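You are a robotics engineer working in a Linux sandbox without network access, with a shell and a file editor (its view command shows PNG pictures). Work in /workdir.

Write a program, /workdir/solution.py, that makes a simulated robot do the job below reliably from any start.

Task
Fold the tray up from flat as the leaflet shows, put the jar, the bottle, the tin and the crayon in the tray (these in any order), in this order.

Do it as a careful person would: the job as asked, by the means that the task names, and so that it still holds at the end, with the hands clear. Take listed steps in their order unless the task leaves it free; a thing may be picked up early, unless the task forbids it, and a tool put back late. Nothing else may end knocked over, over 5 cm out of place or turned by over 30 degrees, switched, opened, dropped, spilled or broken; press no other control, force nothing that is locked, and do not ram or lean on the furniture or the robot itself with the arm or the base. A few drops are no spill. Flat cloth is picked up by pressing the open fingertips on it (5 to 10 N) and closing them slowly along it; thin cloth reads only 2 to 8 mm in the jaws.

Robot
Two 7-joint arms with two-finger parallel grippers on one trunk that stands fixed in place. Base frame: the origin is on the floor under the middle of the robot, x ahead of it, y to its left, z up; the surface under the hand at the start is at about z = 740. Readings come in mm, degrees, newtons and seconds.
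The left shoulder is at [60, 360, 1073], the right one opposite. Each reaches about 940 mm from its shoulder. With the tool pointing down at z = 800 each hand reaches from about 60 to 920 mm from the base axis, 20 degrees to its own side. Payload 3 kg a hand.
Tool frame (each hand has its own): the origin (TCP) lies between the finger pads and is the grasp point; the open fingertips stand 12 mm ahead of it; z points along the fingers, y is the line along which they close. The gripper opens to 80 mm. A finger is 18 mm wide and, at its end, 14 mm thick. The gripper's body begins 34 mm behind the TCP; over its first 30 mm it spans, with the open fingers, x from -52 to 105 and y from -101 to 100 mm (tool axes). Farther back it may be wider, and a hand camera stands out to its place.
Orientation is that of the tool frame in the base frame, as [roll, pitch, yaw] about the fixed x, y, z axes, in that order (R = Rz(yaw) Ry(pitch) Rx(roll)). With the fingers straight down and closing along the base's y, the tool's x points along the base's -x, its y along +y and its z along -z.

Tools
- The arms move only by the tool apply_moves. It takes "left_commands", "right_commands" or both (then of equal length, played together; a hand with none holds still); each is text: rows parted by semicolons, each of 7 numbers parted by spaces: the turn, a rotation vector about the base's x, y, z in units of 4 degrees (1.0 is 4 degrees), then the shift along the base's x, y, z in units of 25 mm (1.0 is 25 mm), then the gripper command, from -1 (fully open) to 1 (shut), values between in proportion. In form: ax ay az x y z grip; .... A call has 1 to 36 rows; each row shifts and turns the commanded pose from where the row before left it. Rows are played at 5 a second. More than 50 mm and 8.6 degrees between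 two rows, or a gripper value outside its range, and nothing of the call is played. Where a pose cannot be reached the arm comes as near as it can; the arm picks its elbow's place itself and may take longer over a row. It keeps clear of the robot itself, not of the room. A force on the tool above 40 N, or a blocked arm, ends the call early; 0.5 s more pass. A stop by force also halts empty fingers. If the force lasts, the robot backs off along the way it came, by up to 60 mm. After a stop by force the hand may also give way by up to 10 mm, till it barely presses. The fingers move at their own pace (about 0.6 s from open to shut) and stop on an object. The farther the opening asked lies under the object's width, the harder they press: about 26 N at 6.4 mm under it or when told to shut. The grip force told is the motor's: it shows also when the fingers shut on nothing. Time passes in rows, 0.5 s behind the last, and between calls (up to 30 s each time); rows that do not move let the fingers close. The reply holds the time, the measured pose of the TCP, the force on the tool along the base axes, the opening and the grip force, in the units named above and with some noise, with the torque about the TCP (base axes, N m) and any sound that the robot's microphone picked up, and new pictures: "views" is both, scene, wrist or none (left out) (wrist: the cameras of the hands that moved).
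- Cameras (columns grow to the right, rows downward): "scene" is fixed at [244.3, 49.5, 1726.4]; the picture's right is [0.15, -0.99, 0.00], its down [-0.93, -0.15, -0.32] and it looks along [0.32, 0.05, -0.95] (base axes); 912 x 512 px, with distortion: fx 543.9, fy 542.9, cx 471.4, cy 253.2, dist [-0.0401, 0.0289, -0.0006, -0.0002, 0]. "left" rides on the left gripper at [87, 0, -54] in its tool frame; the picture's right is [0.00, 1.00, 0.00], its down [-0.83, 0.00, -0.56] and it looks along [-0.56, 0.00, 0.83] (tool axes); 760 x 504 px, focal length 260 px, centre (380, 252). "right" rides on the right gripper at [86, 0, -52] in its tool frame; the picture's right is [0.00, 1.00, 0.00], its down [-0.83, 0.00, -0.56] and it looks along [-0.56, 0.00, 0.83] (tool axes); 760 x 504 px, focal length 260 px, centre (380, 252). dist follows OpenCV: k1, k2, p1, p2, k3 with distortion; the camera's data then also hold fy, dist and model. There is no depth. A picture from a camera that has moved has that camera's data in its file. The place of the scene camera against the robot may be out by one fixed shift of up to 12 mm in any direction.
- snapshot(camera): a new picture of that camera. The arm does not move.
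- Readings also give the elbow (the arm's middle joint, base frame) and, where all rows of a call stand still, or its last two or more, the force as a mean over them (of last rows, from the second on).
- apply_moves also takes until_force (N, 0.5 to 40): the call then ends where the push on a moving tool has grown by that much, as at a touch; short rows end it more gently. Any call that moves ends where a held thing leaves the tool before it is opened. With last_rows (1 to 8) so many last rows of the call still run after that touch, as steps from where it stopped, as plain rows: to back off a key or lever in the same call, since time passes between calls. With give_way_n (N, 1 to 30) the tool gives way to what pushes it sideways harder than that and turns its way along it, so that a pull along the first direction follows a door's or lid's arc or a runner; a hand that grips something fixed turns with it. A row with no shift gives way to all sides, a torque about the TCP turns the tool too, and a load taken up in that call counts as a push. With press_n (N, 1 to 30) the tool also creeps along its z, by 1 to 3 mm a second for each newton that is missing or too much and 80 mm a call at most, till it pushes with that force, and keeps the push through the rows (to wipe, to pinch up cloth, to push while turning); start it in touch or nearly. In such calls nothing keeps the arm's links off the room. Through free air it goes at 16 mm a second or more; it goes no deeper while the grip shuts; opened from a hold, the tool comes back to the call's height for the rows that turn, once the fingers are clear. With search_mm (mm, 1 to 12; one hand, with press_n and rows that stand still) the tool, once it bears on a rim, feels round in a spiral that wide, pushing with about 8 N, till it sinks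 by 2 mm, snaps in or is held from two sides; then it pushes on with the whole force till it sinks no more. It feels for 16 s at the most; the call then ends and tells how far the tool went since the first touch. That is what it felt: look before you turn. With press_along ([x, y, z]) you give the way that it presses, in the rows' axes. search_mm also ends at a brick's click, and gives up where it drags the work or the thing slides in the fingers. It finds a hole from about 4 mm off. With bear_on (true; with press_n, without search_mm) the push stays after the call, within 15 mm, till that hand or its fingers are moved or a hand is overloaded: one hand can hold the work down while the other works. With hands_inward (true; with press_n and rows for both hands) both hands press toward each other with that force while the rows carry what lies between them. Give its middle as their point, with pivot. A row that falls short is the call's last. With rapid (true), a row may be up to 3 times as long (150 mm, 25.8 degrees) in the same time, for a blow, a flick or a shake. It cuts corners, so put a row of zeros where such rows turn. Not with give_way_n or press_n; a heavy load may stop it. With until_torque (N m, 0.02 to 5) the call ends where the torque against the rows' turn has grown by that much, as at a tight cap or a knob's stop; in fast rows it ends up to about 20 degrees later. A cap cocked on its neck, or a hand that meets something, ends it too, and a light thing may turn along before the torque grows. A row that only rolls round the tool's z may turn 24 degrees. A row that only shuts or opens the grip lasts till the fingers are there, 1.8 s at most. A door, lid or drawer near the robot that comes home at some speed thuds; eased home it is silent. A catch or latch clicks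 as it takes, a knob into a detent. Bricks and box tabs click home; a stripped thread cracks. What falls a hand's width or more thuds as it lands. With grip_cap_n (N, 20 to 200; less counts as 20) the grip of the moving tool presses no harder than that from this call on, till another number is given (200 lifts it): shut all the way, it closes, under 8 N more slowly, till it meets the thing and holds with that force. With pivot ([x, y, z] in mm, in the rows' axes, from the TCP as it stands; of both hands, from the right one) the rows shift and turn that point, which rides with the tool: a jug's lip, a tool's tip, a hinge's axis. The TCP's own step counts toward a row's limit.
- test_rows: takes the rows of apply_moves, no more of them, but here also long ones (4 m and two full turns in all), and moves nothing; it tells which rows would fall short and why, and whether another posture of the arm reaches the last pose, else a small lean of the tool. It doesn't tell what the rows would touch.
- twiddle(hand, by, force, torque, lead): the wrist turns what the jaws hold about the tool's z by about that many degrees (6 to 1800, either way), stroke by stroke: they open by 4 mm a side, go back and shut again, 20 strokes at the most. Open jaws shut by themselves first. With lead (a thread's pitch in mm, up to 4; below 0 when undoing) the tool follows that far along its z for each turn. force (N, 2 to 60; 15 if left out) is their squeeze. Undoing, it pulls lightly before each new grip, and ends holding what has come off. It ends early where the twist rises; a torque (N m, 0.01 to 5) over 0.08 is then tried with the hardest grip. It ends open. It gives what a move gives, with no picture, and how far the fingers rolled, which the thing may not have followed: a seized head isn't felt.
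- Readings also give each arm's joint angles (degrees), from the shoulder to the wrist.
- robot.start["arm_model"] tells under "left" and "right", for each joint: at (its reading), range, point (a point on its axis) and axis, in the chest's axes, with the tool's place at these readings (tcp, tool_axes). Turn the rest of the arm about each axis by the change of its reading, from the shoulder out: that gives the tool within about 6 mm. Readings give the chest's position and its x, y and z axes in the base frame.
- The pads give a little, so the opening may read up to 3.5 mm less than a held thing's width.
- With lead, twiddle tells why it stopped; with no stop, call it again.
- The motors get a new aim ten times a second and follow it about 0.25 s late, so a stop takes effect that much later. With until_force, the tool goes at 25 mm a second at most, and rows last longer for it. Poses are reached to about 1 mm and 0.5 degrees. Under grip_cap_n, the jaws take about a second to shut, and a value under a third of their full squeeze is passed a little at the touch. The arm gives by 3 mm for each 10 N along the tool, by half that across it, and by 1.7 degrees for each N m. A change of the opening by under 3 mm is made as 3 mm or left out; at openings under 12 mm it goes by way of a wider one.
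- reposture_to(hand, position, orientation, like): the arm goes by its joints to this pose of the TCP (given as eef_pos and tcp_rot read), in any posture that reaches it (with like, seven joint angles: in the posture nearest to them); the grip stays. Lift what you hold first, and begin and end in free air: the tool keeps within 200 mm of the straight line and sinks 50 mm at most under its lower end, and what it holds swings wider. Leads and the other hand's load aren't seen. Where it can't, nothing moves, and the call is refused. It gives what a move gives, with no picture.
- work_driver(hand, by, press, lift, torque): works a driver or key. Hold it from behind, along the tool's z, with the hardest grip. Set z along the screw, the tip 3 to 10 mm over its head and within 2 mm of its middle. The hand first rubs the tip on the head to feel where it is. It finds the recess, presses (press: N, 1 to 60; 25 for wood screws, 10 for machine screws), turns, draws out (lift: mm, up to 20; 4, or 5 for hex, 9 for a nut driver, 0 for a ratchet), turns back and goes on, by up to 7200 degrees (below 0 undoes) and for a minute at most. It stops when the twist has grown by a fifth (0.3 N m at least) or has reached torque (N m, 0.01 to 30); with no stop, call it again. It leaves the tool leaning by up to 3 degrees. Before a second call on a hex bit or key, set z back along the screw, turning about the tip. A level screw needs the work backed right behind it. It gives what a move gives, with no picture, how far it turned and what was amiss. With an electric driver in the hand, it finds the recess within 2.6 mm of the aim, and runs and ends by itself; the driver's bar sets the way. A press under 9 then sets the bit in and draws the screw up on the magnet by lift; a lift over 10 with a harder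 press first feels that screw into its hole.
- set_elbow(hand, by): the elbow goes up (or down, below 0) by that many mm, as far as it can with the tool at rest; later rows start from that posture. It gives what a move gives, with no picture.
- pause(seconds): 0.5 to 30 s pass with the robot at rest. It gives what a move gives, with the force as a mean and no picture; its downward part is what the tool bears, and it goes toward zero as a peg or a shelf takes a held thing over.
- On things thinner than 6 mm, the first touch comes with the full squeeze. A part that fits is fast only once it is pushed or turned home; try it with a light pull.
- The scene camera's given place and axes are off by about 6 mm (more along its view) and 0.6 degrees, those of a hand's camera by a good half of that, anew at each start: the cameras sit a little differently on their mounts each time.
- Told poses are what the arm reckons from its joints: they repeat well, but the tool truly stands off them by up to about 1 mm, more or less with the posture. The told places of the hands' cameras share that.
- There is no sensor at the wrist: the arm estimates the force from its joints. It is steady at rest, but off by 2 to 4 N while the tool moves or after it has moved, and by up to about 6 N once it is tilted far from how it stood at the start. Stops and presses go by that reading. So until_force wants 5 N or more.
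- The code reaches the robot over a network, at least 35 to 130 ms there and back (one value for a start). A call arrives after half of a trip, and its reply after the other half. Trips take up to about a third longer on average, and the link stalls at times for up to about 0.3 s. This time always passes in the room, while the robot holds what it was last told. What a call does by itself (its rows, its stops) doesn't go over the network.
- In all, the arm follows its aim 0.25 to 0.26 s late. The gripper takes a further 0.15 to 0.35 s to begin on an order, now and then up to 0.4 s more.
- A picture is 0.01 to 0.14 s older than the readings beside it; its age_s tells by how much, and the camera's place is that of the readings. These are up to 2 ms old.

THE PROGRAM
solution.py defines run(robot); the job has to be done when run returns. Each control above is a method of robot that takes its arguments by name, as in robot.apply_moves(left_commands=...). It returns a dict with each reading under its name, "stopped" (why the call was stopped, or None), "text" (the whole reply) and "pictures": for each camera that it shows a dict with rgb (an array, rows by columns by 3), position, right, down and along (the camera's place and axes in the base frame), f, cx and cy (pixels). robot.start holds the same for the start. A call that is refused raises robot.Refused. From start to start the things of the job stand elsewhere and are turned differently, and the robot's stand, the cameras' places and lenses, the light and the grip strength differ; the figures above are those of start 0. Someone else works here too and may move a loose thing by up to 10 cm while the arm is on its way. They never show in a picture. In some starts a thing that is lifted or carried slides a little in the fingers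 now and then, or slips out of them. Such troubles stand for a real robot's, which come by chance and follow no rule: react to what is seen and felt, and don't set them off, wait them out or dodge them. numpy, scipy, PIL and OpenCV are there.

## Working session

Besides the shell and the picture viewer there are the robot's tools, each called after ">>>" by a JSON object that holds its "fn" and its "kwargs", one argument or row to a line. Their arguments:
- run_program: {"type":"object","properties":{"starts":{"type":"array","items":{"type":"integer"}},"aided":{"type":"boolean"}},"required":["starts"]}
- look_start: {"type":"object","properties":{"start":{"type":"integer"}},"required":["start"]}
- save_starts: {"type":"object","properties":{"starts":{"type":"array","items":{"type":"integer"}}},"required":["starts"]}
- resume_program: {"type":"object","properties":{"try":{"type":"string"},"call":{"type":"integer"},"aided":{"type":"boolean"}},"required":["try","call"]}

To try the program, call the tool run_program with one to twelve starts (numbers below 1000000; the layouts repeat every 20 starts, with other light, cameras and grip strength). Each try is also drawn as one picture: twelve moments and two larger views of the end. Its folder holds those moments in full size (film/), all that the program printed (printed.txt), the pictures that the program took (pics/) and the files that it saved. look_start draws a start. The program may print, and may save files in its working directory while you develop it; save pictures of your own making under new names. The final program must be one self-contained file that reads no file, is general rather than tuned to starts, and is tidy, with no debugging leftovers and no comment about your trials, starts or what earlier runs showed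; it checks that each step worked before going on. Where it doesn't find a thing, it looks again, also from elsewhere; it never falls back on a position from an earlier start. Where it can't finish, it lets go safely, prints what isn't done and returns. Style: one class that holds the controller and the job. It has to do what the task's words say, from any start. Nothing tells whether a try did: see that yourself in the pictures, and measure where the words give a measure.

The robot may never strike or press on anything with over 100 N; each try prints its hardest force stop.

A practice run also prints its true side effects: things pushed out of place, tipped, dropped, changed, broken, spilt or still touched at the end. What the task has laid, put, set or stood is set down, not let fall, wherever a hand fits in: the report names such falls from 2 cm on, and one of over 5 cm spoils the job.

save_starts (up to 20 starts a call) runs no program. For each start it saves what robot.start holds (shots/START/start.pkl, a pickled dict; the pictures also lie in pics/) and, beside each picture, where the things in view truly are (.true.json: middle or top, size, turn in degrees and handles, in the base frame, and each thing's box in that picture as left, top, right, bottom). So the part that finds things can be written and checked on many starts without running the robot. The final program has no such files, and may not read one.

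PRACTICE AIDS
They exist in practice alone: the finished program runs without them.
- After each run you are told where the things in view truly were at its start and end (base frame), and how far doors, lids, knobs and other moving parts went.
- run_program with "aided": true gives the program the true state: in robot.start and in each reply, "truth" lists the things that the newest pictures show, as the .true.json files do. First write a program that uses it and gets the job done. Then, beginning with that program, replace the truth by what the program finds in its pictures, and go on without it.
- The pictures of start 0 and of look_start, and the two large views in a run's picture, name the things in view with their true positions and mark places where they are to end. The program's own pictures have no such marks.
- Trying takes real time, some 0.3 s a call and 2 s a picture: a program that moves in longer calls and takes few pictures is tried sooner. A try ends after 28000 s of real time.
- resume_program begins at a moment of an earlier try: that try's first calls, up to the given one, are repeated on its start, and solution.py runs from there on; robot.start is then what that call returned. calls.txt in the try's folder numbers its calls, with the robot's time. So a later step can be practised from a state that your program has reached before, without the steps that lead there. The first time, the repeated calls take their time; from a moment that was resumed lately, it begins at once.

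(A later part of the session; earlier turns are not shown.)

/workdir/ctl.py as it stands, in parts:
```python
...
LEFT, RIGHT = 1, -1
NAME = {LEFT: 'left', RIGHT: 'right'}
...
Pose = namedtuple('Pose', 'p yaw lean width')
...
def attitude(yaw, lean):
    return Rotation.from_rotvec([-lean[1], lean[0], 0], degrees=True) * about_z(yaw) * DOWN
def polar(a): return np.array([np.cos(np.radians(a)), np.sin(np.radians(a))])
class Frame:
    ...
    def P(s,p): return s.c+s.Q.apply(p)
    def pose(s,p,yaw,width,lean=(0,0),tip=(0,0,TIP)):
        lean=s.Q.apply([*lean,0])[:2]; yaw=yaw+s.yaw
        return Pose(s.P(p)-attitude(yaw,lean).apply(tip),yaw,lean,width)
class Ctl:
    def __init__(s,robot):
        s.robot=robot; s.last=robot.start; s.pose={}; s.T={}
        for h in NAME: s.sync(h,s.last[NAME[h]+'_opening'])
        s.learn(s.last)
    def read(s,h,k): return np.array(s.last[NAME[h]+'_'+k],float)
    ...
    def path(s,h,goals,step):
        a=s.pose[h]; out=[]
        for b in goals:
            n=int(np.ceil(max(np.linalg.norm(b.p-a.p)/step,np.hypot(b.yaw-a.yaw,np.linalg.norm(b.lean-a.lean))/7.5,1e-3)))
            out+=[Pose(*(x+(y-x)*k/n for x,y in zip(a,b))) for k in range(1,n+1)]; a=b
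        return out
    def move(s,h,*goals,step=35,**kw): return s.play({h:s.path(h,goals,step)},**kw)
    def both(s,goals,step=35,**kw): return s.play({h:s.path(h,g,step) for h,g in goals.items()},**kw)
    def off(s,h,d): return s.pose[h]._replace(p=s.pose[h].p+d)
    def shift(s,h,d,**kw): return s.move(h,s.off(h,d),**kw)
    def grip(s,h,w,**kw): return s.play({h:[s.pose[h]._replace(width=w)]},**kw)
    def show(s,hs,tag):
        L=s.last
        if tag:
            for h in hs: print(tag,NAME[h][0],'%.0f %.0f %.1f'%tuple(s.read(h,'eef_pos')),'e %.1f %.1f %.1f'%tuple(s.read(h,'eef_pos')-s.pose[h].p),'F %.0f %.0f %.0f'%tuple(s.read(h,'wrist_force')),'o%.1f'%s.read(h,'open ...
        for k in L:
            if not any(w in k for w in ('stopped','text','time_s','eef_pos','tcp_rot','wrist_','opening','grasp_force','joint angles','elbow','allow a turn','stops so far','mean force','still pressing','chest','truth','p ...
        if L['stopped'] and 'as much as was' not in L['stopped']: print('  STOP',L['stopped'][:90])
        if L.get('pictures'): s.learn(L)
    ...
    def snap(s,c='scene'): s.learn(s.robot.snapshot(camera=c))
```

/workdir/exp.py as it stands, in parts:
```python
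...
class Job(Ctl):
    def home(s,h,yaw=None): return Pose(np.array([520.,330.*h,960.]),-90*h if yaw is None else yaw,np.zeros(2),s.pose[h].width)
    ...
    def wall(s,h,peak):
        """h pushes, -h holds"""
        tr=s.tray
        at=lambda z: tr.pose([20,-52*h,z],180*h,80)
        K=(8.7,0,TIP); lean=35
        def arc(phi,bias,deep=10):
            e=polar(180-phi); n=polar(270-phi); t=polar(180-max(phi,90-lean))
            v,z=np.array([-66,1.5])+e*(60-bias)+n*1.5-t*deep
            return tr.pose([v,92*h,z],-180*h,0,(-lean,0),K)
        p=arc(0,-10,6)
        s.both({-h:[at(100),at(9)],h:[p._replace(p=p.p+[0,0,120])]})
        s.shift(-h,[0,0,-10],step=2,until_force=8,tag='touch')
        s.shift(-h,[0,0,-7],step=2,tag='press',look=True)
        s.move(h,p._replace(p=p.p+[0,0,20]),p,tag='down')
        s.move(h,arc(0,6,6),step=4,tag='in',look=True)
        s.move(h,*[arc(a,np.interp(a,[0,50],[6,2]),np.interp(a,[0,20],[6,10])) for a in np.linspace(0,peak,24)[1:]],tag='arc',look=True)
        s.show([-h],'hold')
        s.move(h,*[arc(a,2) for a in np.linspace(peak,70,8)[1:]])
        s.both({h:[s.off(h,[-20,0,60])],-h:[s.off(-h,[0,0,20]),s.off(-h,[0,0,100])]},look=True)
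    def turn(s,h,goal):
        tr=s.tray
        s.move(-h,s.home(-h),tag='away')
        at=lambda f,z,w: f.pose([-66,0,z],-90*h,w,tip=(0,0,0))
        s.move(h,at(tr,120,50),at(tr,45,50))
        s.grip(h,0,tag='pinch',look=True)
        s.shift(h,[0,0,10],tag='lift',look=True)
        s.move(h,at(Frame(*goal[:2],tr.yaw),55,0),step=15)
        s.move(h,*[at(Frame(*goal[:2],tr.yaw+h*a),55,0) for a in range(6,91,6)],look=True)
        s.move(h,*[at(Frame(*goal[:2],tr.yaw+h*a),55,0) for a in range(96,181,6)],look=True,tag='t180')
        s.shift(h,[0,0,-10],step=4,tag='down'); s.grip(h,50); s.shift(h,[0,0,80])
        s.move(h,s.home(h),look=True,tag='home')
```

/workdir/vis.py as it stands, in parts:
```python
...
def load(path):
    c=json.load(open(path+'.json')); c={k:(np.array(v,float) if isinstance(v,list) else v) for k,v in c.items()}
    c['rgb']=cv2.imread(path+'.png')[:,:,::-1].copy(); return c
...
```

>>> {"fn": "resume_program", "kwargs": {
  "try": "020_start0",
  "call": 17,
  "aided": true
}}

```text
start 0: the program ran to its end; ended at 50 s after 12 calls; force stops 0; side effects: touch up is still touched; picture: runs/021_start0/film.png
truly, at the start (base frame, mm): tray middle [610.0, 150.0, 759.0], turned -90.0 degrees; jar middle [660.0, 481.0, 784.0], turned -46.0 degrees; tray inside top [614.0, 150.0, 761.0], turned -90.0 degrees; bottle middle [771.0, -107.0, 784.0], turned 103.0 degrees; tin middle [570.0, 428.0, 770.0], turned -179.0 degrees; crayon middle [523.0, -148.0, 767.0], turned 35.0 degrees; tray left inner wall middle [610.0, 352.0, 759.0], turned to 0.0 degrees (shut 90.0, open 0.0); tray left wall top middle [610.0, 320.0, 759.0], turned to 0.0 degrees (shut 90.0, open 0.0); tray left front ear middle [516.0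, 285.0, 759.0], turned to 0.0 degrees (shut 90.0, open 0.0); tray left outer wall middle [610.0, 287.0, 759.0], turned to 0.0 degrees (shut 90.0, open 0.0); tray right inner wall middle [610.0, -52.0, 759.0], turned to 0.0 degrees (shut 90.0, open 0.0); tray left back ear middle [704.0, 285.0, 759.0], turned to 0.0 degrees (shut 90.0, open 0.0); tray right wall top middle [610.0, -20.0, 759.0], turned to 0.0 degrees (shut 90.0, open 0.0); tray right outer wall middle [610.0, 12.0, 759.0], turned to 0.0 degrees (shut 90.0, open 0.0); tray right front ear middle [516.0, 15.0, 759.0], turned to 0.0 degrees (shut 90.0, open 0.0); tray front wall middle [514.0, 150.0, 759.0], turned to 0.0 degrees (shut 90.0, open 0.0)
truly, at the end (base frame, mm): tray middle [576.0, 152.0, 759.0], turned -89.0 degrees; jar middle [660.0, 481.0, 784.0], turned -46.0 degrees; tray inside top [580.0, 152.0, 761.0], turned -89.0 degrees; bottle middle [771.0, -107.0, 784.0], turned 103.0 degrees; tin middle [360.0, 450.0, 752.0], turned -179.0 degrees; crayon middle [360.0, -150.0, 749.0], turned 35.0 degrees; touch-up tray board middle [635.0, 150.0, 749.0], turned -90.0 degrees; tray left outer wall middle [574.0, 289.0, 760.0], turned to 0.1 degrees (shut 90.0, open 0.0); tray back wall middle [671.0, 153.0, 760.0], turned to 0.0 degrees (shut 90.0, open 0.0); tray left back ear middle [668.0, 287.0, 760.0], turned to 0.0 degrees (shut 90.0, open 0.0); tray left wall top middle [573.0, 321.0, 760.0], turned to -0.0 degrees (shut 90.0, open 0.0); tray front wall middle [480.0, 150.0, 759.0], turned to 0.0 degrees (shut 90.0, open 0.0); tray right front ear middle [483.0, 16.0, 760.0], turned to 0.0 degrees (shut 90.0, open 0.0); tray left front ear middle [480.0, 285.0, 760.0], turned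 to 0.0 degrees (shut 90.0, open 0.0); tray left inner wall middle [573.0, 353.0, 760.0], turned to -0.0 degrees (shut 90.0, open 0.0); tray right outer wall middle [577.0, 14.0, 759.0], turned to 0.0 degrees (shut 90.0, open 0.0)
truly, parts that move: tray left inner wall turns from 90 (shut) to 0 (open) degrees: 0 at the start, 0 to 0 on the way, -0 at the end; tray left wall top turns from 90 (shut) to 0 (open) degrees: 0 at the start, 0 to 0 on the way, -0 at the end; tray left front ear turns from 90 (shut) to 0 (open) degrees: 0 at the start, 0 to 0 on the way, 0 at the end; tray left outer wall turns from 90 (shut) to 0 (open) degrees: 0 at the start, 0 to 0.1 on the way, 0.1 at the end; tray right inner wall turns from 90 (shut) to 0 (open) degrees: 0 at the start, 0 to 0 on the way, -0 at the end; tray left back ear turns from 90 (shut) to 0 (open) degrees: 0 at the start, 0 to 0 on the way, 0 at the end; tray right wall top turns from 90 (shut) to 0 (open) degrees: 0 at the start, 0 to 0 on the way, -0 at the end; tray right outer wall turns from 90 (shut) to 0 (open) degrees: 0 at the start, 0 to 0 on the way, 0 at the end
  T F=0 B=0 | 579 152 759 y-89 t0
start l 598 204 773.5 e 0.0 0.0 0.0 F -2 -2 -1 o79.7 j3=22
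    KEY arm_model {'left': {'at': [-10.43, -8.98, 1.16, 140.44, 0.24, 48.52, -9.48], 'range': [[-164.0, 164.0], [-99.0, 99.0], [-164.0, 164.0], [6.0, 174.0], [-164.0, 164.0], [-3
dn l 598 204 773.3 e 0.1 -0.1 2.8 F -4 -1 6 o79.7 j3=22
dn l 598 204 773.2 e 0.1 -0.1 5.7 F -6 0 13 o79.7 j3=22
back l 598 204 773.2 e 1.6 -0.1 5.7 F -2 -0 12 o79.7 j3=22
back l 598 204 773.2 e 3.1 -0.1 5.7 F 1 0 11 o79.7 j3=22
back l 596 204 773.3 e 2.9 -0.2 5.8 F 3 -1 11 o79.4 j3=22
dn l 596 204 773.2 e 3.9 -0.2 8.7 F 3 -1 17 o79.4 j3=22
dn l 596 204 773.1 e 4.8 -0.2 11.6 F 3 0 23 o79.4 j3=22
  T F=0 B=0 | 578 152 759 y-89 t0
back l 596 204 773.1 e 6.3 -0.2 11.6 F 5 0 23 o79.4 j3=22
back l 594 204 773.4 e 6.4 -0.6 11.9 F 8 -0 23 o79.4 j3=22
back l 593 204 773.3 e 6.5 -0.4 11.8 F 8 -2 24 o79.4 j3=22
  T F=0 B=0 | 576 152 759 y-89 t0
```

```bash
cd /workdir; python3 - <<'EOF'
import re
s=open('ctl.py').read()
s=s.replace("'chest','truth','pictures')","'chest','truth','pictures','arm_model')")
s+='''    def bear(s,h,force,side=(0,0),tag='bear'):
        s.shift(h,[0,0,-16],step=2,until_force=8)
        zero=s.read(h,'wrist_force'); out=s.pose[h].p[:2]-[60,360*h]; out/=np.linalg.norm(out)
        for _ in range(5):
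            miss=np.array([*side,force])-(s.read(h,'wrist_force')-zero)
            if np.linalg.norm(miss)<2.5: break
            d=np.clip(-0.4*miss,-6,6); d[:2]=np.clip(d[:2],-1.5,1.5)+0.28*d[2]*out
            s.shift(h,d,step=3)
        s.show([h],tag)
'''
open('ctl.py','w').write(s)
s=open('exp.py').read()
s=s.replace("""        s.shift(-h,[0,0,-10],step=2,until_force=8,tag='touch')
        s.shift(-h,[0,0,-7],step=2,tag='press',look=True)
""","""        s.bear(-h,28,(2,0))
""")
s=s.replace("""        s.move(h,*[arc(a,np.interp(a,[0,50],[6,2]),np.interp(a,[0,20],[6,10])) for a in np.linspace(0,peak,24)[1:]],tag='arc',look=True)
""","""        A=np.linspace(0,peak,25)[1:]
        for part in (A[:8],A[8:16],A[16:]):
            s.move(h,*[arc(a,np.interp(a,[0,50],[6,1]),np.interp(a,[0,20,60,140],[6,10,8,12])) for a in part],tag='arc',look=True)
""")
s=s.replace("s.both({h:[s.off(h,[-20,0,60])],-h:[s.off(-h,[0,0,20]),s.off(-h,[0,0,100])]},look=True)","s.both({h:[s.off(h,[-20,0,60])],-h:[at(12),at(110)]},look=True)")
open('exp.py','w').write(s)
EOF
cat > solution.py <<'EOF'
import sys; sys.path.insert(0,'/workdir')
from exp import *
def run(robot):
    j=Job(robot); tr0=Frame(610,150,0)
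    j.wall(RIGHT,141)
    j.turn(LEFT,tr0.P([-110,0,0]))
EOF
```

```text
(no output)
```

>>> {"fn": "resume_program", "kwargs": {
  "try": "020_start0",
  "call": 15,
  "aided": true
}}

```text
start 0: the program ran to its end; ended at 88 s after 24 calls; force stops 0; side effects: none; picture: runs/022_start0/film.png
truly, at the start (base frame, mm): tray middle [610.0, 150.0, 759.0], turned -90.0 degrees; jar middle [660.0, 481.0, 784.0], turned -46.0 degrees; tray inside top [614.0, 150.0, 761.0], turned -90.0 degrees; bottle middle [771.0, -107.0, 784.0], turned 103.0 degrees; tin middle [570.0, 428.0, 770.0], turned -179.0 degrees; crayon middle [523.0, -148.0, 767.0], turned 35.0 degrees; tray left inner wall middle [610.0, 352.0, 759.0], turned to 0.0 degrees (shut 90.0, open 0.0); tray left wall top middle [610.0, 320.0, 759.0], turned to 0.0 degrees (shut 90.0, open 0.0); tray left front ear middle [516.0, 285.0, 759.0], turned to 0.0 degrees (shut 90.0, open 0.0); tray left outer wall middle [610.0, 287.0, 759.0], turned to 0.0 degrees (shut 90.0, open 0.0); tray right inner wall middle [610.0, -52.0, 759.0], turned to 0.0 degrees (shut 90.0, open 0.0); tray left back ear middle [704.0, 285.0, 759.0], turned to 0.0 degrees (shut 90.0, open 0.0); tray right wall top middle [610.0, -20.0, 759.0], turned to 0.0 degrees (shut 90.0, open 0.0); tray right outer wall middle [610.0, 12.0, 759.0], turned to 0.0 degrees (shut 90.0, open 0.0); tray right front ear middle [516.0, 15.0, 759.0], turned to 0.0 degrees (shut 90.0, open 0.0); tray front wall middle [514.0, 150.0, 759.0], turned to 0.0 degrees (shut 90.0, open 0.0)
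truly, at the end (base frame, mm): tray middle [498.0, 151.0, 759.0], turned 92.0 degrees; jar middle [660.0, 481.0, 784.0], turned -46.0 degrees; tray inside top [494.0, 151.0, 761.0], turned 92.0 degrees; bottle middle [771.0, -107.0, 784.0], turned 103.0 degrees; tin middle [360.0, 450.0, 752.0], turned -179.0 degrees; crayon middle [360.0, -150.0, 749.0], turned 35.0 degrees; tray right front ear middle [571.0, 288.0, 785.0], turned to -0.5 degrees (shut 90.0, open 0.0); tray right wall top middle [493.0, 321.0, 760.0], turned to 0.0 degrees (shut 90.0, open 0.0); tray right inner wall middle [492.0, 353.0, 760.0], turned to 0.0 degrees (shut 90.0, open 0.0); tray right outer wall middle [494.0, 288.0, 760.0], turned to 0.5 degrees (shut 90.0, open 0.0); tray right back ear middle [400.0, 283.0, 761.0], turned to 1.1 degrees (shut 90.0, open 0.0); tray front wall middle [575.0, 153.0, 786.0], turned to 67.7 degrees (shut 90.0, open 0.0); tray back wall middle [402.0, 148.0, 760.0], turned to 1.1 degrees (shut 90.0, open 0.0); touch-up tray board middle [635.0, 150.0, 749.0], turned -90.0 degrees; tray left inner wall middle [503.0, -51.0, 760.0], turned to 0.0 degrees (shut 90.0, open 0.0); tray left front ear middle [578.0, 18.0, 785.0], turned to -0.5 degrees (shut 90.0, open 0.0)
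truly, parts that move: tray left inner wall turns from 90 (shut) to 0 (open) degrees: 0 at the start, 0 to 0 on the way, 0 at the end; tray left wall top turns from 90 (shut) to 0 (open) degrees: 0 at the start, 0 to 0 on the way, 0 at the end; tray left front ear turns from 90 (shut) to 0 (open) degrees: 0 at the start, -0.6 to 0 on the way, -0.5 at the end; tray left outer wall turns from 90 (shut) to 0 (open) degrees: 0 at the start, 0 to 0.1 on the way, 0.1 at the end; tray right inner wall turns from 90 (shut) to 0 (open) degrees: 0 at the start, 0 to 0 on the way, 0 at the end; tray left back ear turns from 90 (shut) to 0 (open) degrees: 0 at the start, 0 to 0 on the way, 0 at the end; tray right wall top turns from 90 (shut) to 0 (open) degrees: 0 at the start, 0 to 0 on the way, 0 at the end; tray right outer wall turns from 90 (shut) to 0 (open) degrees: 0 at the start, 0 to 0.6 on the way, 0.5 at the end
  T F=0 B=0 | 579 152 759 y-89 t0
bear l 598 204 773.1 e 4.2 -1.1 14.1 F 0 -2 26 o79.7 j3=22
down r 432 59 759.8 e -0.7 0.5 1.4 F 3 2 3 o0.0 j3=6
in r 445 59 759.4 e -4.0 0.0 1.0 F -5 4 1 o0.0 j3=6
  T F=1 B=0 | 579 152 759 y-89 t0
arc r 461 58 799.4 e -2.0 -0.7 -0.3 F -3 2 -6 o0.0 j3=6
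  T F=44 B=0 | 580 152 759 y-89 t0
arc r 499 59 816.2 e -2.6 -0.2 2.1 F -5 2 0 o0.0 j3=6
  T F=89 B=0 | 580 152 759 y-89 t0
arc r 534 60 800.1 e -1.1 0.1 4.5 F -2 1 8 o0.0 j3=5
  T F=134 B=0 | 580 152 759 y-89 t0
hold l 599 204 773.1 e 4.8 -1.2 14.1 F 2 -2 26 o79.7 j3=22
  T F=134 B=0 | 580 152 759 y-89 t0
  T F=68 B=0 | 579 152 759 y-89 t0
away r 520 -331 961.2 e -0.2 -0.9 1.2 F 0 1 1 o0.0 j3=-4
pinch l 513 150 804.8 e -0.0 -0.2 1.8 F 0 -2 6 o2.6 j3=17
  T F=90 B=0 | 580 152 759 y-88 t0
lift l 512 150 812.9 e -0.8 -0.2 -0.1 F -2 -1 1 o2.6 j3=18
  T F=87 B=0 | 579 152 765 y-88 t3
  T F=87 B=1 | 500 152 764 y1 t3
t180 l 565 152 813.1 e -0.6 -0.0 0.1 F -0 -3 0 o2.6 j3=-15
  T F=85 B=1 | 498 150 762 y91 t5
down l 565 152 804.8 e -0.9 0.8 1.8 F -0 -1 5 o2.6 j3=-14
home l 520 330 960.2 e 0.1 -0.2 0.2 F 1 -2 -1 o49.9 j3=-17
  T F=68 B=1 RB=1 | 498 151 759 y92 t0
```

```bash
cd /workdir
python3 - <<'EOF'
s=open('exp.py').read()
s=s.replace("        s.show([-h],'hold')\n","""        if getattr(s,'probe',0):
            s.robot.pause(seconds=12)
            for pk in (157,172,0):
                s.move(h,*[arc(a,2) for a in np.linspace(peak,65,8)[1:]],look=True)
                if pk: s.move(h,*[arc(a,1,12) for a in np.linspace(65,pk,12)[1:]],look=True,tag='pk%d'%pk)
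                peak=pk or 70
""")
open('exp.py','w').write(s)
EOF
cat > solution.py <<'EOF'
import sys; sys.path.insert(0,'/workdir')
from exp import *
def run(robot):
    j=Job(robot); j.probe=1
    j.wall(RIGHT,141)
EOF
tail -1 runs/022_start0/calls.txt
```

```text
39 87.7 s apply_moves
```

>>> {"fn": "resume_program", "kwargs": {
  "try": "022_start0",
  "call": 39,
  "aided": true
}}

```text
start 0: the program crashed; ended at 104 s after 10 calls; force stops 0; side effects: touch up is still touched; touch up back is still touched; picture: runs/023_start0/film.png
truly, at the start (base frame, mm): tray middle [610.0, 150.0, 759.0], turned -90.0 degrees; jar middle [660.0, 481.0, 784.0], turned -46.0 degrees; tray inside top [614.0, 150.0, 761.0], turned -90.0 degrees; bottle middle [771.0, -107.0, 784.0], turned 103.0 degrees; tin middle [570.0, 428.0, 770.0], turned -179.0 degrees; crayon middle [523.0, -148.0, 767.0], turned 35.0 degrees; tray left inner wall middle [610.0, 352.0, 759.0], turned to 0.0 degrees (shut 90.0, open 0.0); tray left wall top middle [610.0, 320.0, 759.0], turned to 0.0 degrees (shut 90.0, open 0.0); tray left front ear middle [516.0, 285.0, 759.0], turned to 0.0 degrees (shut 90.0, open 0.0); tray left outer wall middle [610.0, 287.0, 759.0], turned to 0.0 degrees (shut 90.0, open 0.0); tray right inner wall middle [610.0, -52.0, 759.0], turned to 0.0 degrees (shut 90.0, open 0.0); tray left back ear middle [704.0, 285.0, 759.0], turned to 0.0 degrees (shut 90.0, open 0.0); tray right wall top middle [610.0, -20.0, 759.0], turned to 0.0 degrees (shut 90.0, open 0.0); tray right outer wall middle [610.0, 12.0, 759.0], turned to 0.0 degrees (shut 90.0, open 0.0); tray right front ear middle [516.0, 15.0, 759.0], turned to 0.0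 degrees (shut 90.0, open 0.0); tray front wall middle [514.0, 150.0, 759.0], turned to 0.0 degrees (shut 90.0, open 0.0)
truly, at the end (base frame, mm): tray middle [499.0, 151.0, 759.0], turned 92.0 degrees; jar middle [660.0, 481.0, 784.0], turned -46.0 degrees; tray inside top [495.0, 151.0, 761.0], turned 92.0 degrees; bottle middle [771.0, -107.0, 784.0], turned 103.0 degrees; tin middle [360.0, 450.0, 752.0], turned -179.0 degrees; crayon middle [360.0, -150.0, 749.0], turned 35.0 degrees; tray left back ear middle [430.0, 13.0, 786.0], turned to 0.0 degrees (shut 90.0, open 0.0); tray front wall middle [576.0, 154.0, 786.0], turned to 67.6 degrees (shut 90.0, open 0.0); tray right outer wall middle [493.0, 288.0, 760.0], turned to 0.5 degrees (shut 90.0, open 0.0); tray back wall middle [424.0, 148.0, 787.0], turned to 73.2 degrees (shut 90.0, open 0.0); tray right front ear middle [571.0, 288.0, 785.0], turned to -0.5 degrees (shut 90.0, open 0.0); tray left outer wall middle [504.0, 13.0, 760.0], turned to 0.1 degrees (shut 90.0, open 0.0); tray right back ear middle [419.0, 282.0, 786.0], turned to 1.0 degrees (shut 90.0, open 0.0); touch-up tray board middle [635.0, 150.0, 749.0], turned -90.0 degrees; tray left wall top middle [506.0, -19.0, 760.0], turned to 0.0 degrees (shut 90.0, open 0.0); tray left inner wall middle [507.0, -51.0, 760.0], turned to 0.0 degrees (shut 90.0, open 0.0)
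truly, parts that move: tray left inner wall turns from 90 (shut) to 0 (open) degrees: 0 at the start, 0 to 0 on the way, 0 at the end; tray left wall top turns from 90 (shut) to 0 (open) degrees: 0 at the start, 0 to 0 on the way, 0 at the end; tray left front ear turns from 90 (shut) to 0 (open) degrees: 0 at the start, -0.6 to 0 on the way, -0.5 at the end; tray left outer wall turns from 90 (shut) to 0 (open) degrees: 0 at the start, 0 to 0.1 on the way, 0.1 at the end; tray right inner wall turns from 90 (shut) to 0 (open) degrees: 0 at the start, 0 to 0 on the way, 0 at the end; tray left back ear turns from 90 (shut) to 0 (open) degrees: 0 at the start, 0 to 0 on the way, 0 at the end; tray right wall top turns from 90 (shut) to 0 (open) degrees: 0 at the start, 0 to 0 on the way, 0 at the end; tray right outer wall turns from 90 (shut) to 0 (open) degrees: 0 at the start, 0 to 0.6 on the way, 0.5 at the end
  T F=68 B=1 RB=1 | 498 151 759 y92 t0
bear l 516 203 773.1 e 4.7 -1.0 12.7 F 2 -1 28 o79.7 j3=-6
down r 354 54 759.0 e -0.4 0.4 0.6 F 2 3 2 o0.0 j3=26
in r 367 55 758.7 e -3.2 0.1 0.3 F -7 -1 1 o0.0 j3=25
  T F=68 B=1 RB=1 | 498 151 759 y92 t0
arc r 385 55 799.8 e -0.2 -0.3 0.1 F -1 1 -6 o0.0 j3=26
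  T F=68 B=46 RB=1 | 499 151 759 y92 t0
arc r 405 57 814.5 e -17.7 0.4 0.4 F -4 2 -1 o0.0 j3=26
    KEY right hand out of reach, approached as far as the arm can row 6 (row 6: the arm would meet the other arm; short by 5.0 mm and 0.0 degrees)
  T F=68 B=73 RB=1 | 499 151 759 y92 t0
SHORT r 405 57 814.5 e -17.7 0.4 0.4 F -4 2 -1 o0.0 j3=26
    KEY right hand out of reach, approached as far as the arm can row 6 (row 6: the arm would meet the other arm; short by 5.0 mm and 0.0 degrees)
  T F=68 B=73 RB=1 | 499 151 759 y92 t0
  T F=68 B=73 RB=1 | 499 151 759 y92 t0
fell short
```

View /workdir/runs/023_start0/film.png

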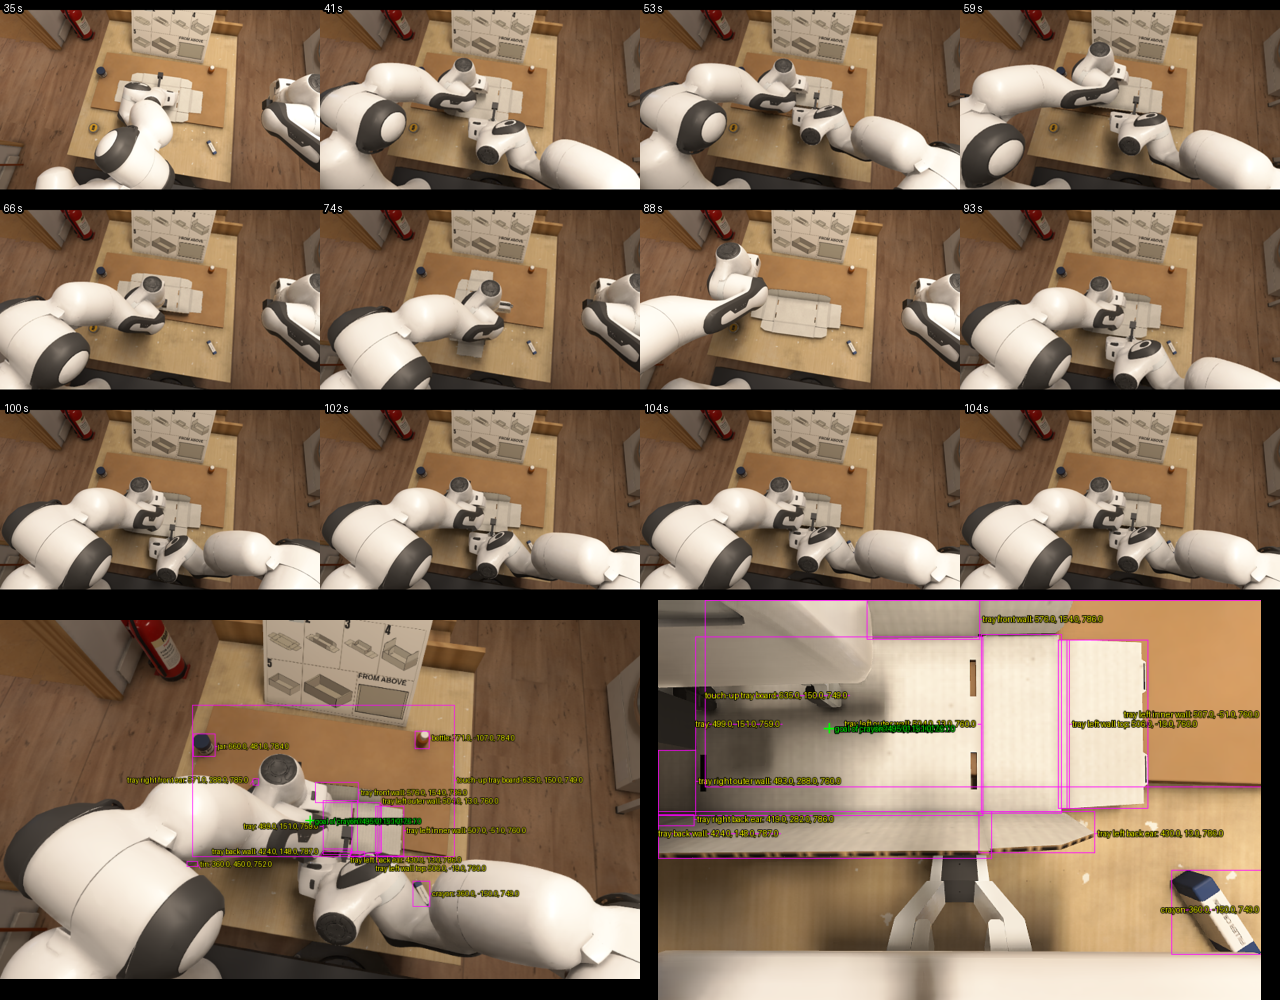

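```bash
cd /workdir; cat >> ctl.py <<'EOF'
    def chain(s,h,q):
        m=s.model[NAME[h]]; R=np.eye(3); t=np.zeros(3); pts=[]
        for angle,at,point,axis in zip(q,m['at'],m['point'],m['axis']):
            pts.append(R@point+t)
            J=Rotation.from_rotvec(np.array(axis)*(angle-at),degrees=True).as_matrix()
            t=t+R@(point-J@point); R=R@J
        return R@m['tcp']+t,R@np.array(m['tool_axes']).T,pts
    def posture(s,h,pose,swing):
        from scipy.optimize import least_squares
        m=s.model[NAME[h]]; p=pose.p-s.last['chest position']; R=attitude(pose.yaw,pose.lean)
        out=p[:2]-m['point'][0][:2]; az=np.degrees(np.arctan2(out[1],out[0])); side=h*np.r_[polar(az+90),0]
        def miss(q):
            tcp,axes,pts=s.chain(h,q)
            return np.r_[tcp-p,(Rotation.from_matrix(axes)*R.inv()).as_rotvec()*300,0.05*((pts[3]-pts[0])@side-swing)]
        lo,hi=np.array(m['range']).T
        seed=np.clip([-h*az-30,35,30,110,-25,45,h*(pose.yaw-az)],lo+6,hi-6)
        r=least_squares(miss,seed,bounds=(lo+4,hi-4),xtol=1e-4,ftol=1e-4,max_nfev=40)
        return r.x,r.fun
    def hover(s,h,pose,swing=130,tag=''):
        if abs(pose.width-s.pose[h].width)>1: s.grip(h,pose.width)
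        q,_=s.posture(h,pose,swing)
        t=s.last['time_s']
        s.last=s.robot.reposture_to(hand=NAME[h],position=pose.p.tolist(),orientation=attitude(pose.yaw,pose.lean).as_euler('xyz',degrees=True).tolist(),like=q.tolist())
        s.pose[h]=pose
        if tag: print('  hover %.1fs'%(s.last['time_s']-t),q.round(),s.read(h,'joint angles').round())
        s.show([h],tag)
EOF
sed -i "s/s.robot=robot; s.last=robot.start; s.pose={}; s.T={}/s.robot=robot; s.last=robot.start; s.pose={}; s.T={}; s.model=robot.start['arm_model']/" ctl.py
python3 - <<'EOF'
import pickle,time,sys
from ctl import *
class R: pass
r=R(); r.start=pickle.load(open('shots/0/start.pkl','rb'))
c=Ctl(r)
for h in (1,-1):
    print(c.chain(h,c.model[NAME[h]]['at'])[:2][0],c.pose[h])
for h,x,y,yaw,lean in ((1,516,203,-180,0),(1,740,110,-180,0),(-1,354,54,180,-35),(-1,340,-92,180,-35),(1,330,22,-180,-35),(1,500,400,90,0),(-1,650,80,90,0),(-1,520,-330,90,0)):
    t=time.time(); q,f=c.posture(h,Pose(np.array([x,y,870.]),yaw,np.array([lean,0.]),0),130); print(h,x,y,q.round(),f.round(1),round(time.time()-t,2))
EOF
```

```text
[516.6 434.4 -74.4] Pose(p=array([516.9, 434.3, 998.6]), yaw=np.float64(-0.09999999999999432), lean=array([-0., -0.]), width=79.9)
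[ 576.1 -100.1   19.4] Pose(p=array([ 576.2, -100.2, 1092.3]), yaw=np.float64(0.0), lean=array([-0.,  0.]), width=79.9)
1 516 203 [ -50.   26.   66.  139.  -41.   38. -133.] [ 0.  0.  0. -0. -0.  0. -0.] 0.14
1 740 110 [ -18.   61.   55.   79.  -52.   66. -136.] [ 0.  0.  0. -0. -0.  0. -0.] 0.05
-1 354 54 [ -8.  31.  68. 138. -92.  54. -52.] [ 0.  0.  0.  0. -0. -0. -0.] 0.04
-1 340 -92 [ 126.  -24.  -82.  160. -102.   45.  -49.] [-0. -0. -0. -0.  0.  0. -0.] 0.04
1 330 22 [-30.  26.  84. 152. -95.  51. -48.] [ 0. -0.  0. -0. -0.  0. -0.] 0.04
1 500 400 [-86.  23.  76. 146. -42.  35. 114.] [ 0.  0.  0.  0. -0.  0. -0.] 0.04
-1 650 80 [ -1.  66.  59.  75. -56.  70. -29.] [ 0. -0.  0.  0. -0. -0. -0.] 0.05
-1 520 -330 [-71.  24.  71. 143. -41.  36. -57.] [ 0. -0.  0. -0. -0. -0. -0.] 0.03
```

```bash
cd /workdir; python3 - <<'EOF'
s=open('ctl.py').read()
s=s.replace("        lo,hi=np.array(m['range']).T\n","        lo,hi=np.array(m['range']).T; lo[1]=0\n")
s=s.replace("seed=np.clip([-h*az-30,35,30,110,-25,45,h*(pose.yaw-az)],lo+6,hi-6)","seed=np.clip([-h*az-45,35,60,120,-45,45,h*(pose.yaw-az)+25],lo+6,hi-6)")
open('ctl.py','w').write(s)
s=open('exp.py').read()
s=s.replace("        s.both({-h:[at(100),at(9)],h:[p._replace(p=p.p+[0,0,120])]})\n","        s.hover(-h,at(130),160,tag='hov'); s.hover(h,p._replace(p=p.p+[0,0,120]),100,tag='hov')\n        s.move(-h,at(9))\n")
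open('exp.py','w').write(s)
EOF
echo ok
```

```text
ok
```

>>> {"fn": "resume_program", "kwargs": {
  "try": "022_start0",
  "call": 39,
  "aided": true
}}

```text
start 0: the program ran to its end; ended at 139 s after 20 calls; force stops 1, the hardest at 52 N; side effects: none; picture: runs/024_start0/film.png
truly, at the start (base frame, mm): tray middle [610.0, 150.0, 759.0], turned -90.0 degrees; jar middle [660.0, 481.0, 784.0], turned -46.0 degrees; tray inside top [614.0, 150.0, 761.0], turned -90.0 degrees; bottle middle [771.0, -107.0, 784.0], turned 103.0 degrees; tin middle [570.0, 428.0, 770.0], turned -179.0 degrees; crayon middle [523.0, -148.0, 767.0], turned 35.0 degrees; tray left inner wall middle [610.0, 352.0, 759.0], turned to 0.0 degrees (shut 90.0, open 0.0); tray left wall top middle [610.0, 320.0, 759.0], turned to 0.0 degrees (shut 90.0, open 0.0); tray left front ear middle [516.0, 285.0, 759.0], turned to 0.0 degrees (shut 90.0, open 0.0); tray left outer wall middle [610.0, 287.0, 759.0], turned to 0.0 degrees (shut 90.0, open 0.0); tray right inner wall middle [610.0, -52.0, 759.0], turned to 0.0 degrees (shut 90.0, open 0.0); tray left back ear middle [704.0, 285.0, 759.0], turned to 0.0 degrees (shut 90.0, open 0.0); tray right wall top middle [610.0, -20.0, 759.0], turned to 0.0 degrees (shut 90.0, open 0.0); tray right outer wall middle [610.0, 12.0, 759.0], turned to 0.0 degrees (shut 90.0, open 0.0); tray right front ear middle [516.0, 15.0, 759.0], turned to 0.0 degrees (shut 90.0, open 0.0); tray front wall middle [514.0, 150.0, 759.0], turned to 0.0 degrees (shut 90.0, open 0.0)
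truly, at the end (base frame, mm): tray middle [501.0, 149.0, 759.0], turned 93.0 degrees; jar middle [660.0, 481.0, 784.0], turned -46.0 degrees; tray inside top [497.0, 149.0, 761.0], turned 93.0 degrees; bottle middle [771.0, -107.0, 784.0], turned 103.0 degrees; tin middle [360.0, 450.0, 752.0], turned -179.0 degrees; crayon middle [360.0, -150.0, 749.0], turned 35.0 degrees; tray left back ear middle [432.0, 11.0, 787.0], turned to -10.6 degrees (shut 90.0, open 0.0); tray back wall middle [431.0, 145.0, 789.0], turned to 83.9 degrees (shut 90.0, open 0.0); tray front wall middle [578.0, 153.0, 786.0], turned to 67.5 degrees (shut 90.0, open 0.0); tray right front ear middle [572.0, 287.0, 785.0], turned to -0.5 degrees (shut 90.0, open 0.0); tray right outer wall middle [494.0, 286.0, 760.0], turned to 0.0 degrees (shut 90.0, open 0.0); tray right back ear middle [420.0, 279.0, 787.0], turned to -10.7 degrees (shut 90.0, open 0.0); tray left outer wall middle [507.0, 11.0, 760.0], turned to 0.1 degrees (shut 90.0, open 0.0); tray right wall top middle [493.0, 318.0, 760.0], turned to 0.0 degrees (shut 90.0, open 0.0); tray left wall top middle [509.0, -21.0, 760.0], turned to 0.0 degrees (shut 90.0, open 0.0); touch-up tray board middle [635.0, 150.0, 749.0], turned -90.0 degrees
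truly, parts that move: tray left inner wall turns from 90 (shut) to 0 (open) degrees: 0 at the start, 0 to 0 on the way, 0 at the end; tray left wall top turns from 90 (shut) to 0 (open) degrees: 0 at the start, 0 to 0 on the way, 0 at the end; tray left front ear turns from 90 (shut) to 0 (open) degrees: 0 at the start, -0.5 to 0 on the way, -0.5 at the end; tray left outer wall turns from 90 (shut) to 0 (open) degrees: 0 at the start, 0 to 0.1 on the way, 0.1 at the end; tray right inner wall turns from 90 (shut) to 0 (open) degrees: 0 at the start, 0 to 0 on the way, 0 at the end; tray left back ear turns from 90 (shut) to 0 (open) degrees: 0 at the start, -20.5 to 0 on the way, -10.6 at the end; tray right wall top turns from 90 (shut) to 0 (open) degrees: 0 at the start, 0 to 0 on the way, 0 at the end; tray right outer wall turns from 90 (shut) to 0 (open) degrees: 0 at the start, 0 to 0.5 on the way, 0 at the end
  T F=68 B=1 RB=1 | 498 151 759 y92 t0
  hover 3.7s [ -62.   31.   79.  138.  -45.   45. -128.] [ -62.   31.   79.  138.  -44.   45. -128.]
hov l 516 204 900.9 e 0.0 -0.1 0.3 F -2 -0 1 o79.9 j3=79
  hover 2.9s [ -5.  24.  64. 139. -89.  47. -54.] [ -3.  22.  62. 139. -88.  46. -54.]
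hov r 354 54 878.3 e -0.2 -0.0 -0.1 F 2 0 -2 o0.0 j3=62
bear l 516 204 773.1 e 3.6 -1.2 11.2 F 1 -2 29 o79.9 j3=50
down r 354 54 758.8 e -0.9 -0.4 0.4 F 2 4 2 o0.0 j3=47
in r 367 54 758.7 e -3.8 -0.6 0.3 F -5 1 0 o0.0 j3=47
  T F=68 B=1 RB=1 | 498 151 759 y92 t0
arc r 383 54 798.9 e -1.4 -1.0 -0.8 F -1 -1 -4 o0.0 j3=49
  T F=68 B=45 RB=1 | 499 151 759 y92 t0
arc r 422 56 815.9 e -1.2 0.1 1.8 F -4 1 1 o0.0 j3=50
  T F=68 B=92 RB=1 | 498 151 759 y92 t0
arc r 456 58 799.6 e -0.8 0.3 4.0 F -2 -2 6 o0.0 j3=46
  T F=68 B=136 LB=-3 RB=-3 | 498 151 759 y92 t0
  T F=68 B=81 LB=-1 RB=-1 | 498 151 759 y92 t0
pk157 r 459 57 792.7 e -4.3 -0.3 8.1 F -10 -5 23 o0.0 j3=45
  T F=68 B=145 LB=-20 RB=-20 | 498 151 759 y92 t0
  T F=68 B=83 LB=-8 RB=-8 | 498 151 759 y92 t0
pk172 r 461 59 793.7 e -6.4 0.9 20.8 F 0 4 10 o8.4 j3=45
  STOP stopped in row 11 (right hand): the force on the tool passed its limit at 52 N (the readin
  T F=68 B=143 LB=-18 RB=-18 | 501 149 759 y93 t0
  T F=68 B=84 LB=-11 RB=-11 | 501 149 759 y93 t0
  T F=68 B=84 LB=-11 RB=-11 | 501 149 759 y93 t0
```

```bash
cd /workdir
python3 - <<'EOF'
s=open('exp.py').read()
a=s.index("        if getattr(s,'probe',0):"); b=s.index("        s.move(h,*[arc(a,2) for a in np.linspace(peak,70,8)[1:]])")
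s=s[:a]+"""        if getattr(s,'probe',0):
            for t in (5,10,20,30):
                s.robot.pause(seconds=t)
                s.move(h,*[arc(a,2) for a in np.linspace(peak,60,8)[1:]],look=True)
                s.move(h,*[arc(a,1,12) for a in np.linspace(60,peak,10)[1:]],look=True)
"""+s[b:]
s=s.replace("np.linspace(peak,70,8)","np.linspace(peak,60,8)")
open('exp.py','w').write(s)
EOF
sed -i 's/141/135/' solution.py
```

```text
(no output)
```

>>> {"fn": "resume_program", "kwargs": {
  "try": "022_start0",
  "call": 39,
  "aided": true
}}

```text
start 0: the program ran to its end; ended at 200 s after 26 calls; force stops 0; side effects: none; picture: runs/025_start0/film.png
truly, at the start (base frame, mm): tray middle [610.0, 150.0, 759.0], turned -90.0 degrees; jar middle [660.0, 481.0, 784.0], turned -46.0 degrees; tray inside top [614.0, 150.0, 761.0], turned -90.0 degrees; bottle middle [771.0, -107.0, 784.0], turned 103.0 degrees; tin middle [570.0, 428.0, 770.0], turned -179.0 degrees; crayon middle [523.0, -148.0, 767.0], turned 35.0 degrees; tray left inner wall middle [610.0, 352.0, 759.0], turned to 0.0 degrees (shut 90.0, open 0.0); tray left wall top middle [610.0, 320.0, 759.0], turned to 0.0 degrees (shut 90.0, open 0.0); tray left front ear middle [516.0, 285.0, 759.0], turned to 0.0 degrees (shut 90.0, open 0.0); tray left outer wall middle [610.0, 287.0, 759.0], turned to 0.0 degrees (shut 90.0, open 0.0); tray right inner wall middle [610.0, -52.0, 759.0], turned to 0.0 degrees (shut 90.0, open 0.0); tray left back ear middle [704.0, 285.0, 759.0], turned to 0.0 degrees (shut 90.0, open 0.0); tray right wall top middle [610.0, -20.0, 759.0], turned to 0.0 degrees (shut 90.0, open 0.0); tray right outer wall middle [610.0, 12.0, 759.0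], turned to 0.0 degrees (shut 90.0, open 0.0); tray right front ear middle [516.0, 15.0, 759.0], turned to 0.0 degrees (shut 90.0, open 0.0); tray front wall middle [514.0, 150.0, 759.0], turned to 0.0 degrees (shut 90.0, open 0.0)
truly, at the end (base frame, mm): tray middle [498.0, 151.0, 759.0], turned 92.0 degrees; jar middle [660.0, 481.0, 784.0], turned -46.0 degrees; tray inside top [494.0, 151.0, 761.0], turned 92.0 degrees; bottle middle [771.0, -107.0, 784.0], turned 103.0 degrees; tin middle [360.0, 450.0, 752.0], turned -179.0 degrees; crayon middle [360.0, -150.0, 749.0], turned 35.0 degrees; tray left back ear middle [432.0, 13.0, 787.0], turned to 0.0 degrees (shut 90.0, open 0.0); tray front wall middle [576.0, 154.0, 786.0], turned to 67.6 degrees (shut 90.0, open 0.0); tray back wall middle [426.0, 148.0, 788.0], turned to 79.2 degrees (shut 90.0, open 0.0); tray right front ear middle [570.0, 288.0, 785.0], turned to -0.5 degrees (shut 90.0, open 0.0); tray right outer wall middle [493.0, 288.0, 760.0], turned to 0.0 degrees (shut 90.0, open 0.0); tray right back ear middle [421.0, 283.0, 787.0], turned to 0.0 degrees (shut 90.0, open 0.0); tray right wall top middle [492.0, 321.0, 760.0], turned to -0.0 degrees (shut 90.0, open 0.0); tray left outer wall middle [503.0, 13.0, 760.0], turned to 0.0 degrees (shut 90.0, open 0.0); tray left wall top middle [505.0, -19.0, 760.0], turned to 0.0 degrees (shut 90.0, open 0.0); touch-up tray board middle [635.0, 150.0, 749.0], turned -90.0 degrees
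truly, parts that move: tray left inner wall turns from 90 (shut) to 0 (open) degrees: 0 at the start, 0 to 0 on the way, 0 at the end; tray left wall top turns from 90 (shut) to 0 (open) degrees: 0 at the start, 0 to 0 on the way, 0 at the end; tray left front ear turns from 90 (shut) to 0 (open) degrees: 0 at the start, -0.5 to 0 on the way, -0.5 at the end; tray left outer wall turns from 90 (shut) to 0 (open) degrees: 0 at the start, 0 to 0.1 on the way, 0 at the end; tray right inner wall turns from 90 (shut) to 0 (open) degrees: 0 at the start, 0 to 0 on the way, 0 at the end; tray left back ear turns from 90 (shut) to 0 (open) degrees: 0 at the start, 0 to 0 on the way, 0 at the end; tray right wall top turns from 90 (shut) to 0 (open) degrees: 0 at the start, 0 to 0 on the way, -0 at the end; tray right outer wall turns from 90 (shut) to 0 (open) degrees: 0 at the start, 0 to 0.5 on the way, 0 at the end
  T F=68 B=1 RB=1 | 498 151 759 y92 t0
  hover 3.7s [ -62.   31.   79.  138.  -45.   45. -128.] [ -62.   31.   78.  138.  -44.   45. -128.]
hov l 516 204 900.6 e 0.0 -0.1 0.0 F -1 -0 1 o79.9 j3=78
  hover 2.9s [ -5.  24.  64. 139. -89.  47. -54.] [ -3.  22.  62. 139. -88.  46. -54.]
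hov r 355 54 879.0 e 0.3 0.4 0.6 F 2 0 -2 o0.0 j3=62
bear l 516 204 773.0 e 3.8 -1.1 10.9 F 2 -2 30 o79.9 j3=50
down r 354 53 758.7 e -0.3 -0.8 0.3 F 2 4 2 o0.0 j3=47
in r 366 54 758.2 e -4.0 -0.2 -0.2 F -7 -1 1 o0.0 j3=47
  T F=68 B=1 RB=1 | 498 151 759 y92 t0
arc r 382 54 797.0 e -1.0 -1.0 -1.0 F -2 -0 -4 o0.0 j3=49
  T F=68 B=43 RB=1 | 499 151 759 y92 t0
arc r 418 56 815.4 e -1.1 0.1 1.1 F -4 2 0 o0.0 j3=50
  T F=68 B=88 RB=1 | 499 151 759 y92 t0
arc r 453 58 802.4 e -0.2 0.7 3.1 F -1 -2 4 o0.0 j3=46
  T F=68 B=132 | 499 151 759 y92 t0
  T F=68 B=76 | 499 151 759 y92 t0
  T F=68 B=132 | 499 151 759 y92 t0
  T F=68 B=79 | 499 151 759 y92 t0
  T F=68 B=133 | 498 151 759 y92 t0
  T F=68 B=79 | 499 151 759 y92 t0
  T F=68 B=132 | 498 151 759 y92 t0
  T F=68 B=79 | 498 151 759 y92 t0
  T F=68 B=133 | 498 151 759 y92 t0
  T F=68 B=79 | 498 151 759 y92 t0
```

```bash
cd /workdir
python3 - <<'EOF'
s=open('exp.py').read()
a=s.index("        if getattr(s,'probe',0):"); b=s.index("        s.move(h,*[arc(a,2) for a in np.linspace(peak,60,8)[1:]])")
s=s[:a]+"        s.robot.pause(seconds=10)\n"+s[b:]
s=s.replace("""        for part in (A[:8],A[8:16],A[16:]):""","""        for part in (A,):""")
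s=s.replace("s.move(h,p._replace(p=p.p+[0,0,20]),p,tag='down')","s.move(h,p._replace(p=p.p+[0,0,20]),p)").replace("step=4,tag='in',look=True","step=4").replace(",tag='hov'","")
s=s.replace("s.grip(h,0,tag='pinch',look=True)","s.grip(h,0,tag='pinch')").replace("s.shift(h,[0,0,10],tag='lift',look=True)","s.shift(h,[0,0,10])").replace("for a in range(6,91,6)],look=True)","for a in range(6,91,6)])").replace("for a in range(96,181,6)],look=True,tag='t180')","for a in range(96,181,6)])")
s=s.replace("at=lambda f,z,w: f.pose([-66,0,z],-90*h,w,tip=(0,0,0))","at=lambda f,z,w: f.pose([-67,0,z],-90*h,w,tip=(0,0,0))")
s=s.replace("s.move(h,at(tr,120,50),at(tr,45,50))","s.hover(h,at(tr,130,50),80); s.move(h,at(tr,47,50))")
s+='''    def palm(s,h,force=16):
        at=lambda z: s.tray.pose([0,70*h,z],-90*h,0)
        s.hover(h,at(130),160); s.move(h,at(24)); s.bear(h,force,tag='palm')
    def leave(s,h):
        s.move(h,s.off(h,[0,0,12]),step=4); s.move(h,s.off(h,[0,0,90]),s.home(h,s.pose[h].yaw))
    def ears(s,h,peak=143):
        tr=s.tray
        def at(side,psi,z=28,gap=0):
            d=polar(psi); m=polar(psi-90)
            u,n=42*d+(1.5+gap+10*abs(m[0])+(26 if psi<90 else 17)*abs(m[1]))*m
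            return tr.pose([side*(66+0.18*z-n),h*(105+u),z+0.18*max(n,0)*0],-90*h,0)
        s.hover(h,at(-1,0,130,8),130)
        for side in (-1,1):
            s.move(h,at(side,0,80,8),at(side,0,28,8))
            s.move(h,*[at(side,a) for a in np.linspace(0,peak,16)],tag='ear',look=True)
            s.robot.pause(seconds=7)
            s.move(h,*[at(side,a) for a in np.linspace(peak,70,8)[1:]],at(side,70,80),look=True)
    def end(s,h):
        tr=s.tray
        def lift(u,z,v=-53,yaw=90,lean=35,w=0):
            c,sn=polar(yaw)
            return tr.pose([v,h*u,z],yaw*h,w,(0,lean*h),(8.7*sn,-h*(14+w/2)*c,TIP))
        def arc(a):
            u,z=[108,1.5]+polar(a)*np.interp(a,[0,30,111],[115,108,96])
            return lift(u,z,np.interp(a,[20,75],[-53,0]),np.interp(a,[25,85],[90,0]),np.interp(a,[25,60],[35,25]),np.interp(a,[70,95],[0,46]))
        def astride(u,z,lean,w): return tr.pose([0,h*u,z],0,w,(0,lean*h),(0,h*w/2,TIP))
        s.hover(h,lift(243,120),100)
        s.move(h,lift(243,15),lift(243,-5)); s.move(h,lift(224,-5),step=4,tag='in',look=True)
        for part in ((5,10,15,20,25,30),(36,42,48,54,60),(66,72,78,84,90),(95,100,105,111)):
            s.move(h,*map(arc,part),tag='a%d'%part[-1],look=True)
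        for g in ((113,54,25,46),(110,45,25,46),(109.5,30,15,46),(109.5,20,8,40),(109.5,19,5,30),(109.5,19,2,20),(109.5,19,0,12)):
            s.move(h,astride(*g),step=4,tag='s%d'%g[3],look=True)
        s.grip(h,0,tag='shut',look=True)
        s.move(h,astride(114,19,0,24),tag='open',look=True)
        s.shift(h,[0,0,80],look=True)
'''
open('exp.py','w').write(s)
EOF
cat > solution.py <<'EOF'
import sys; sys.path.insert(0,'/workdir')
from exp import *
def run(robot):
    j=Job(robot); tr0=Frame(610,150,0)
    j.wall(RIGHT,135)
    j.turn(LEFT,tr0.P([-110,0,0]))
    j.wall(RIGHT,135)
    j.move(RIGHT,j.off(RIGHT,[0,-100,60])); j.move(LEFT,j.home(LEFT,-180)); j.snap()
    j.palm(RIGHT); j.snap()
    j.ears(LEFT)
EOF
```

```text
(no output)
```

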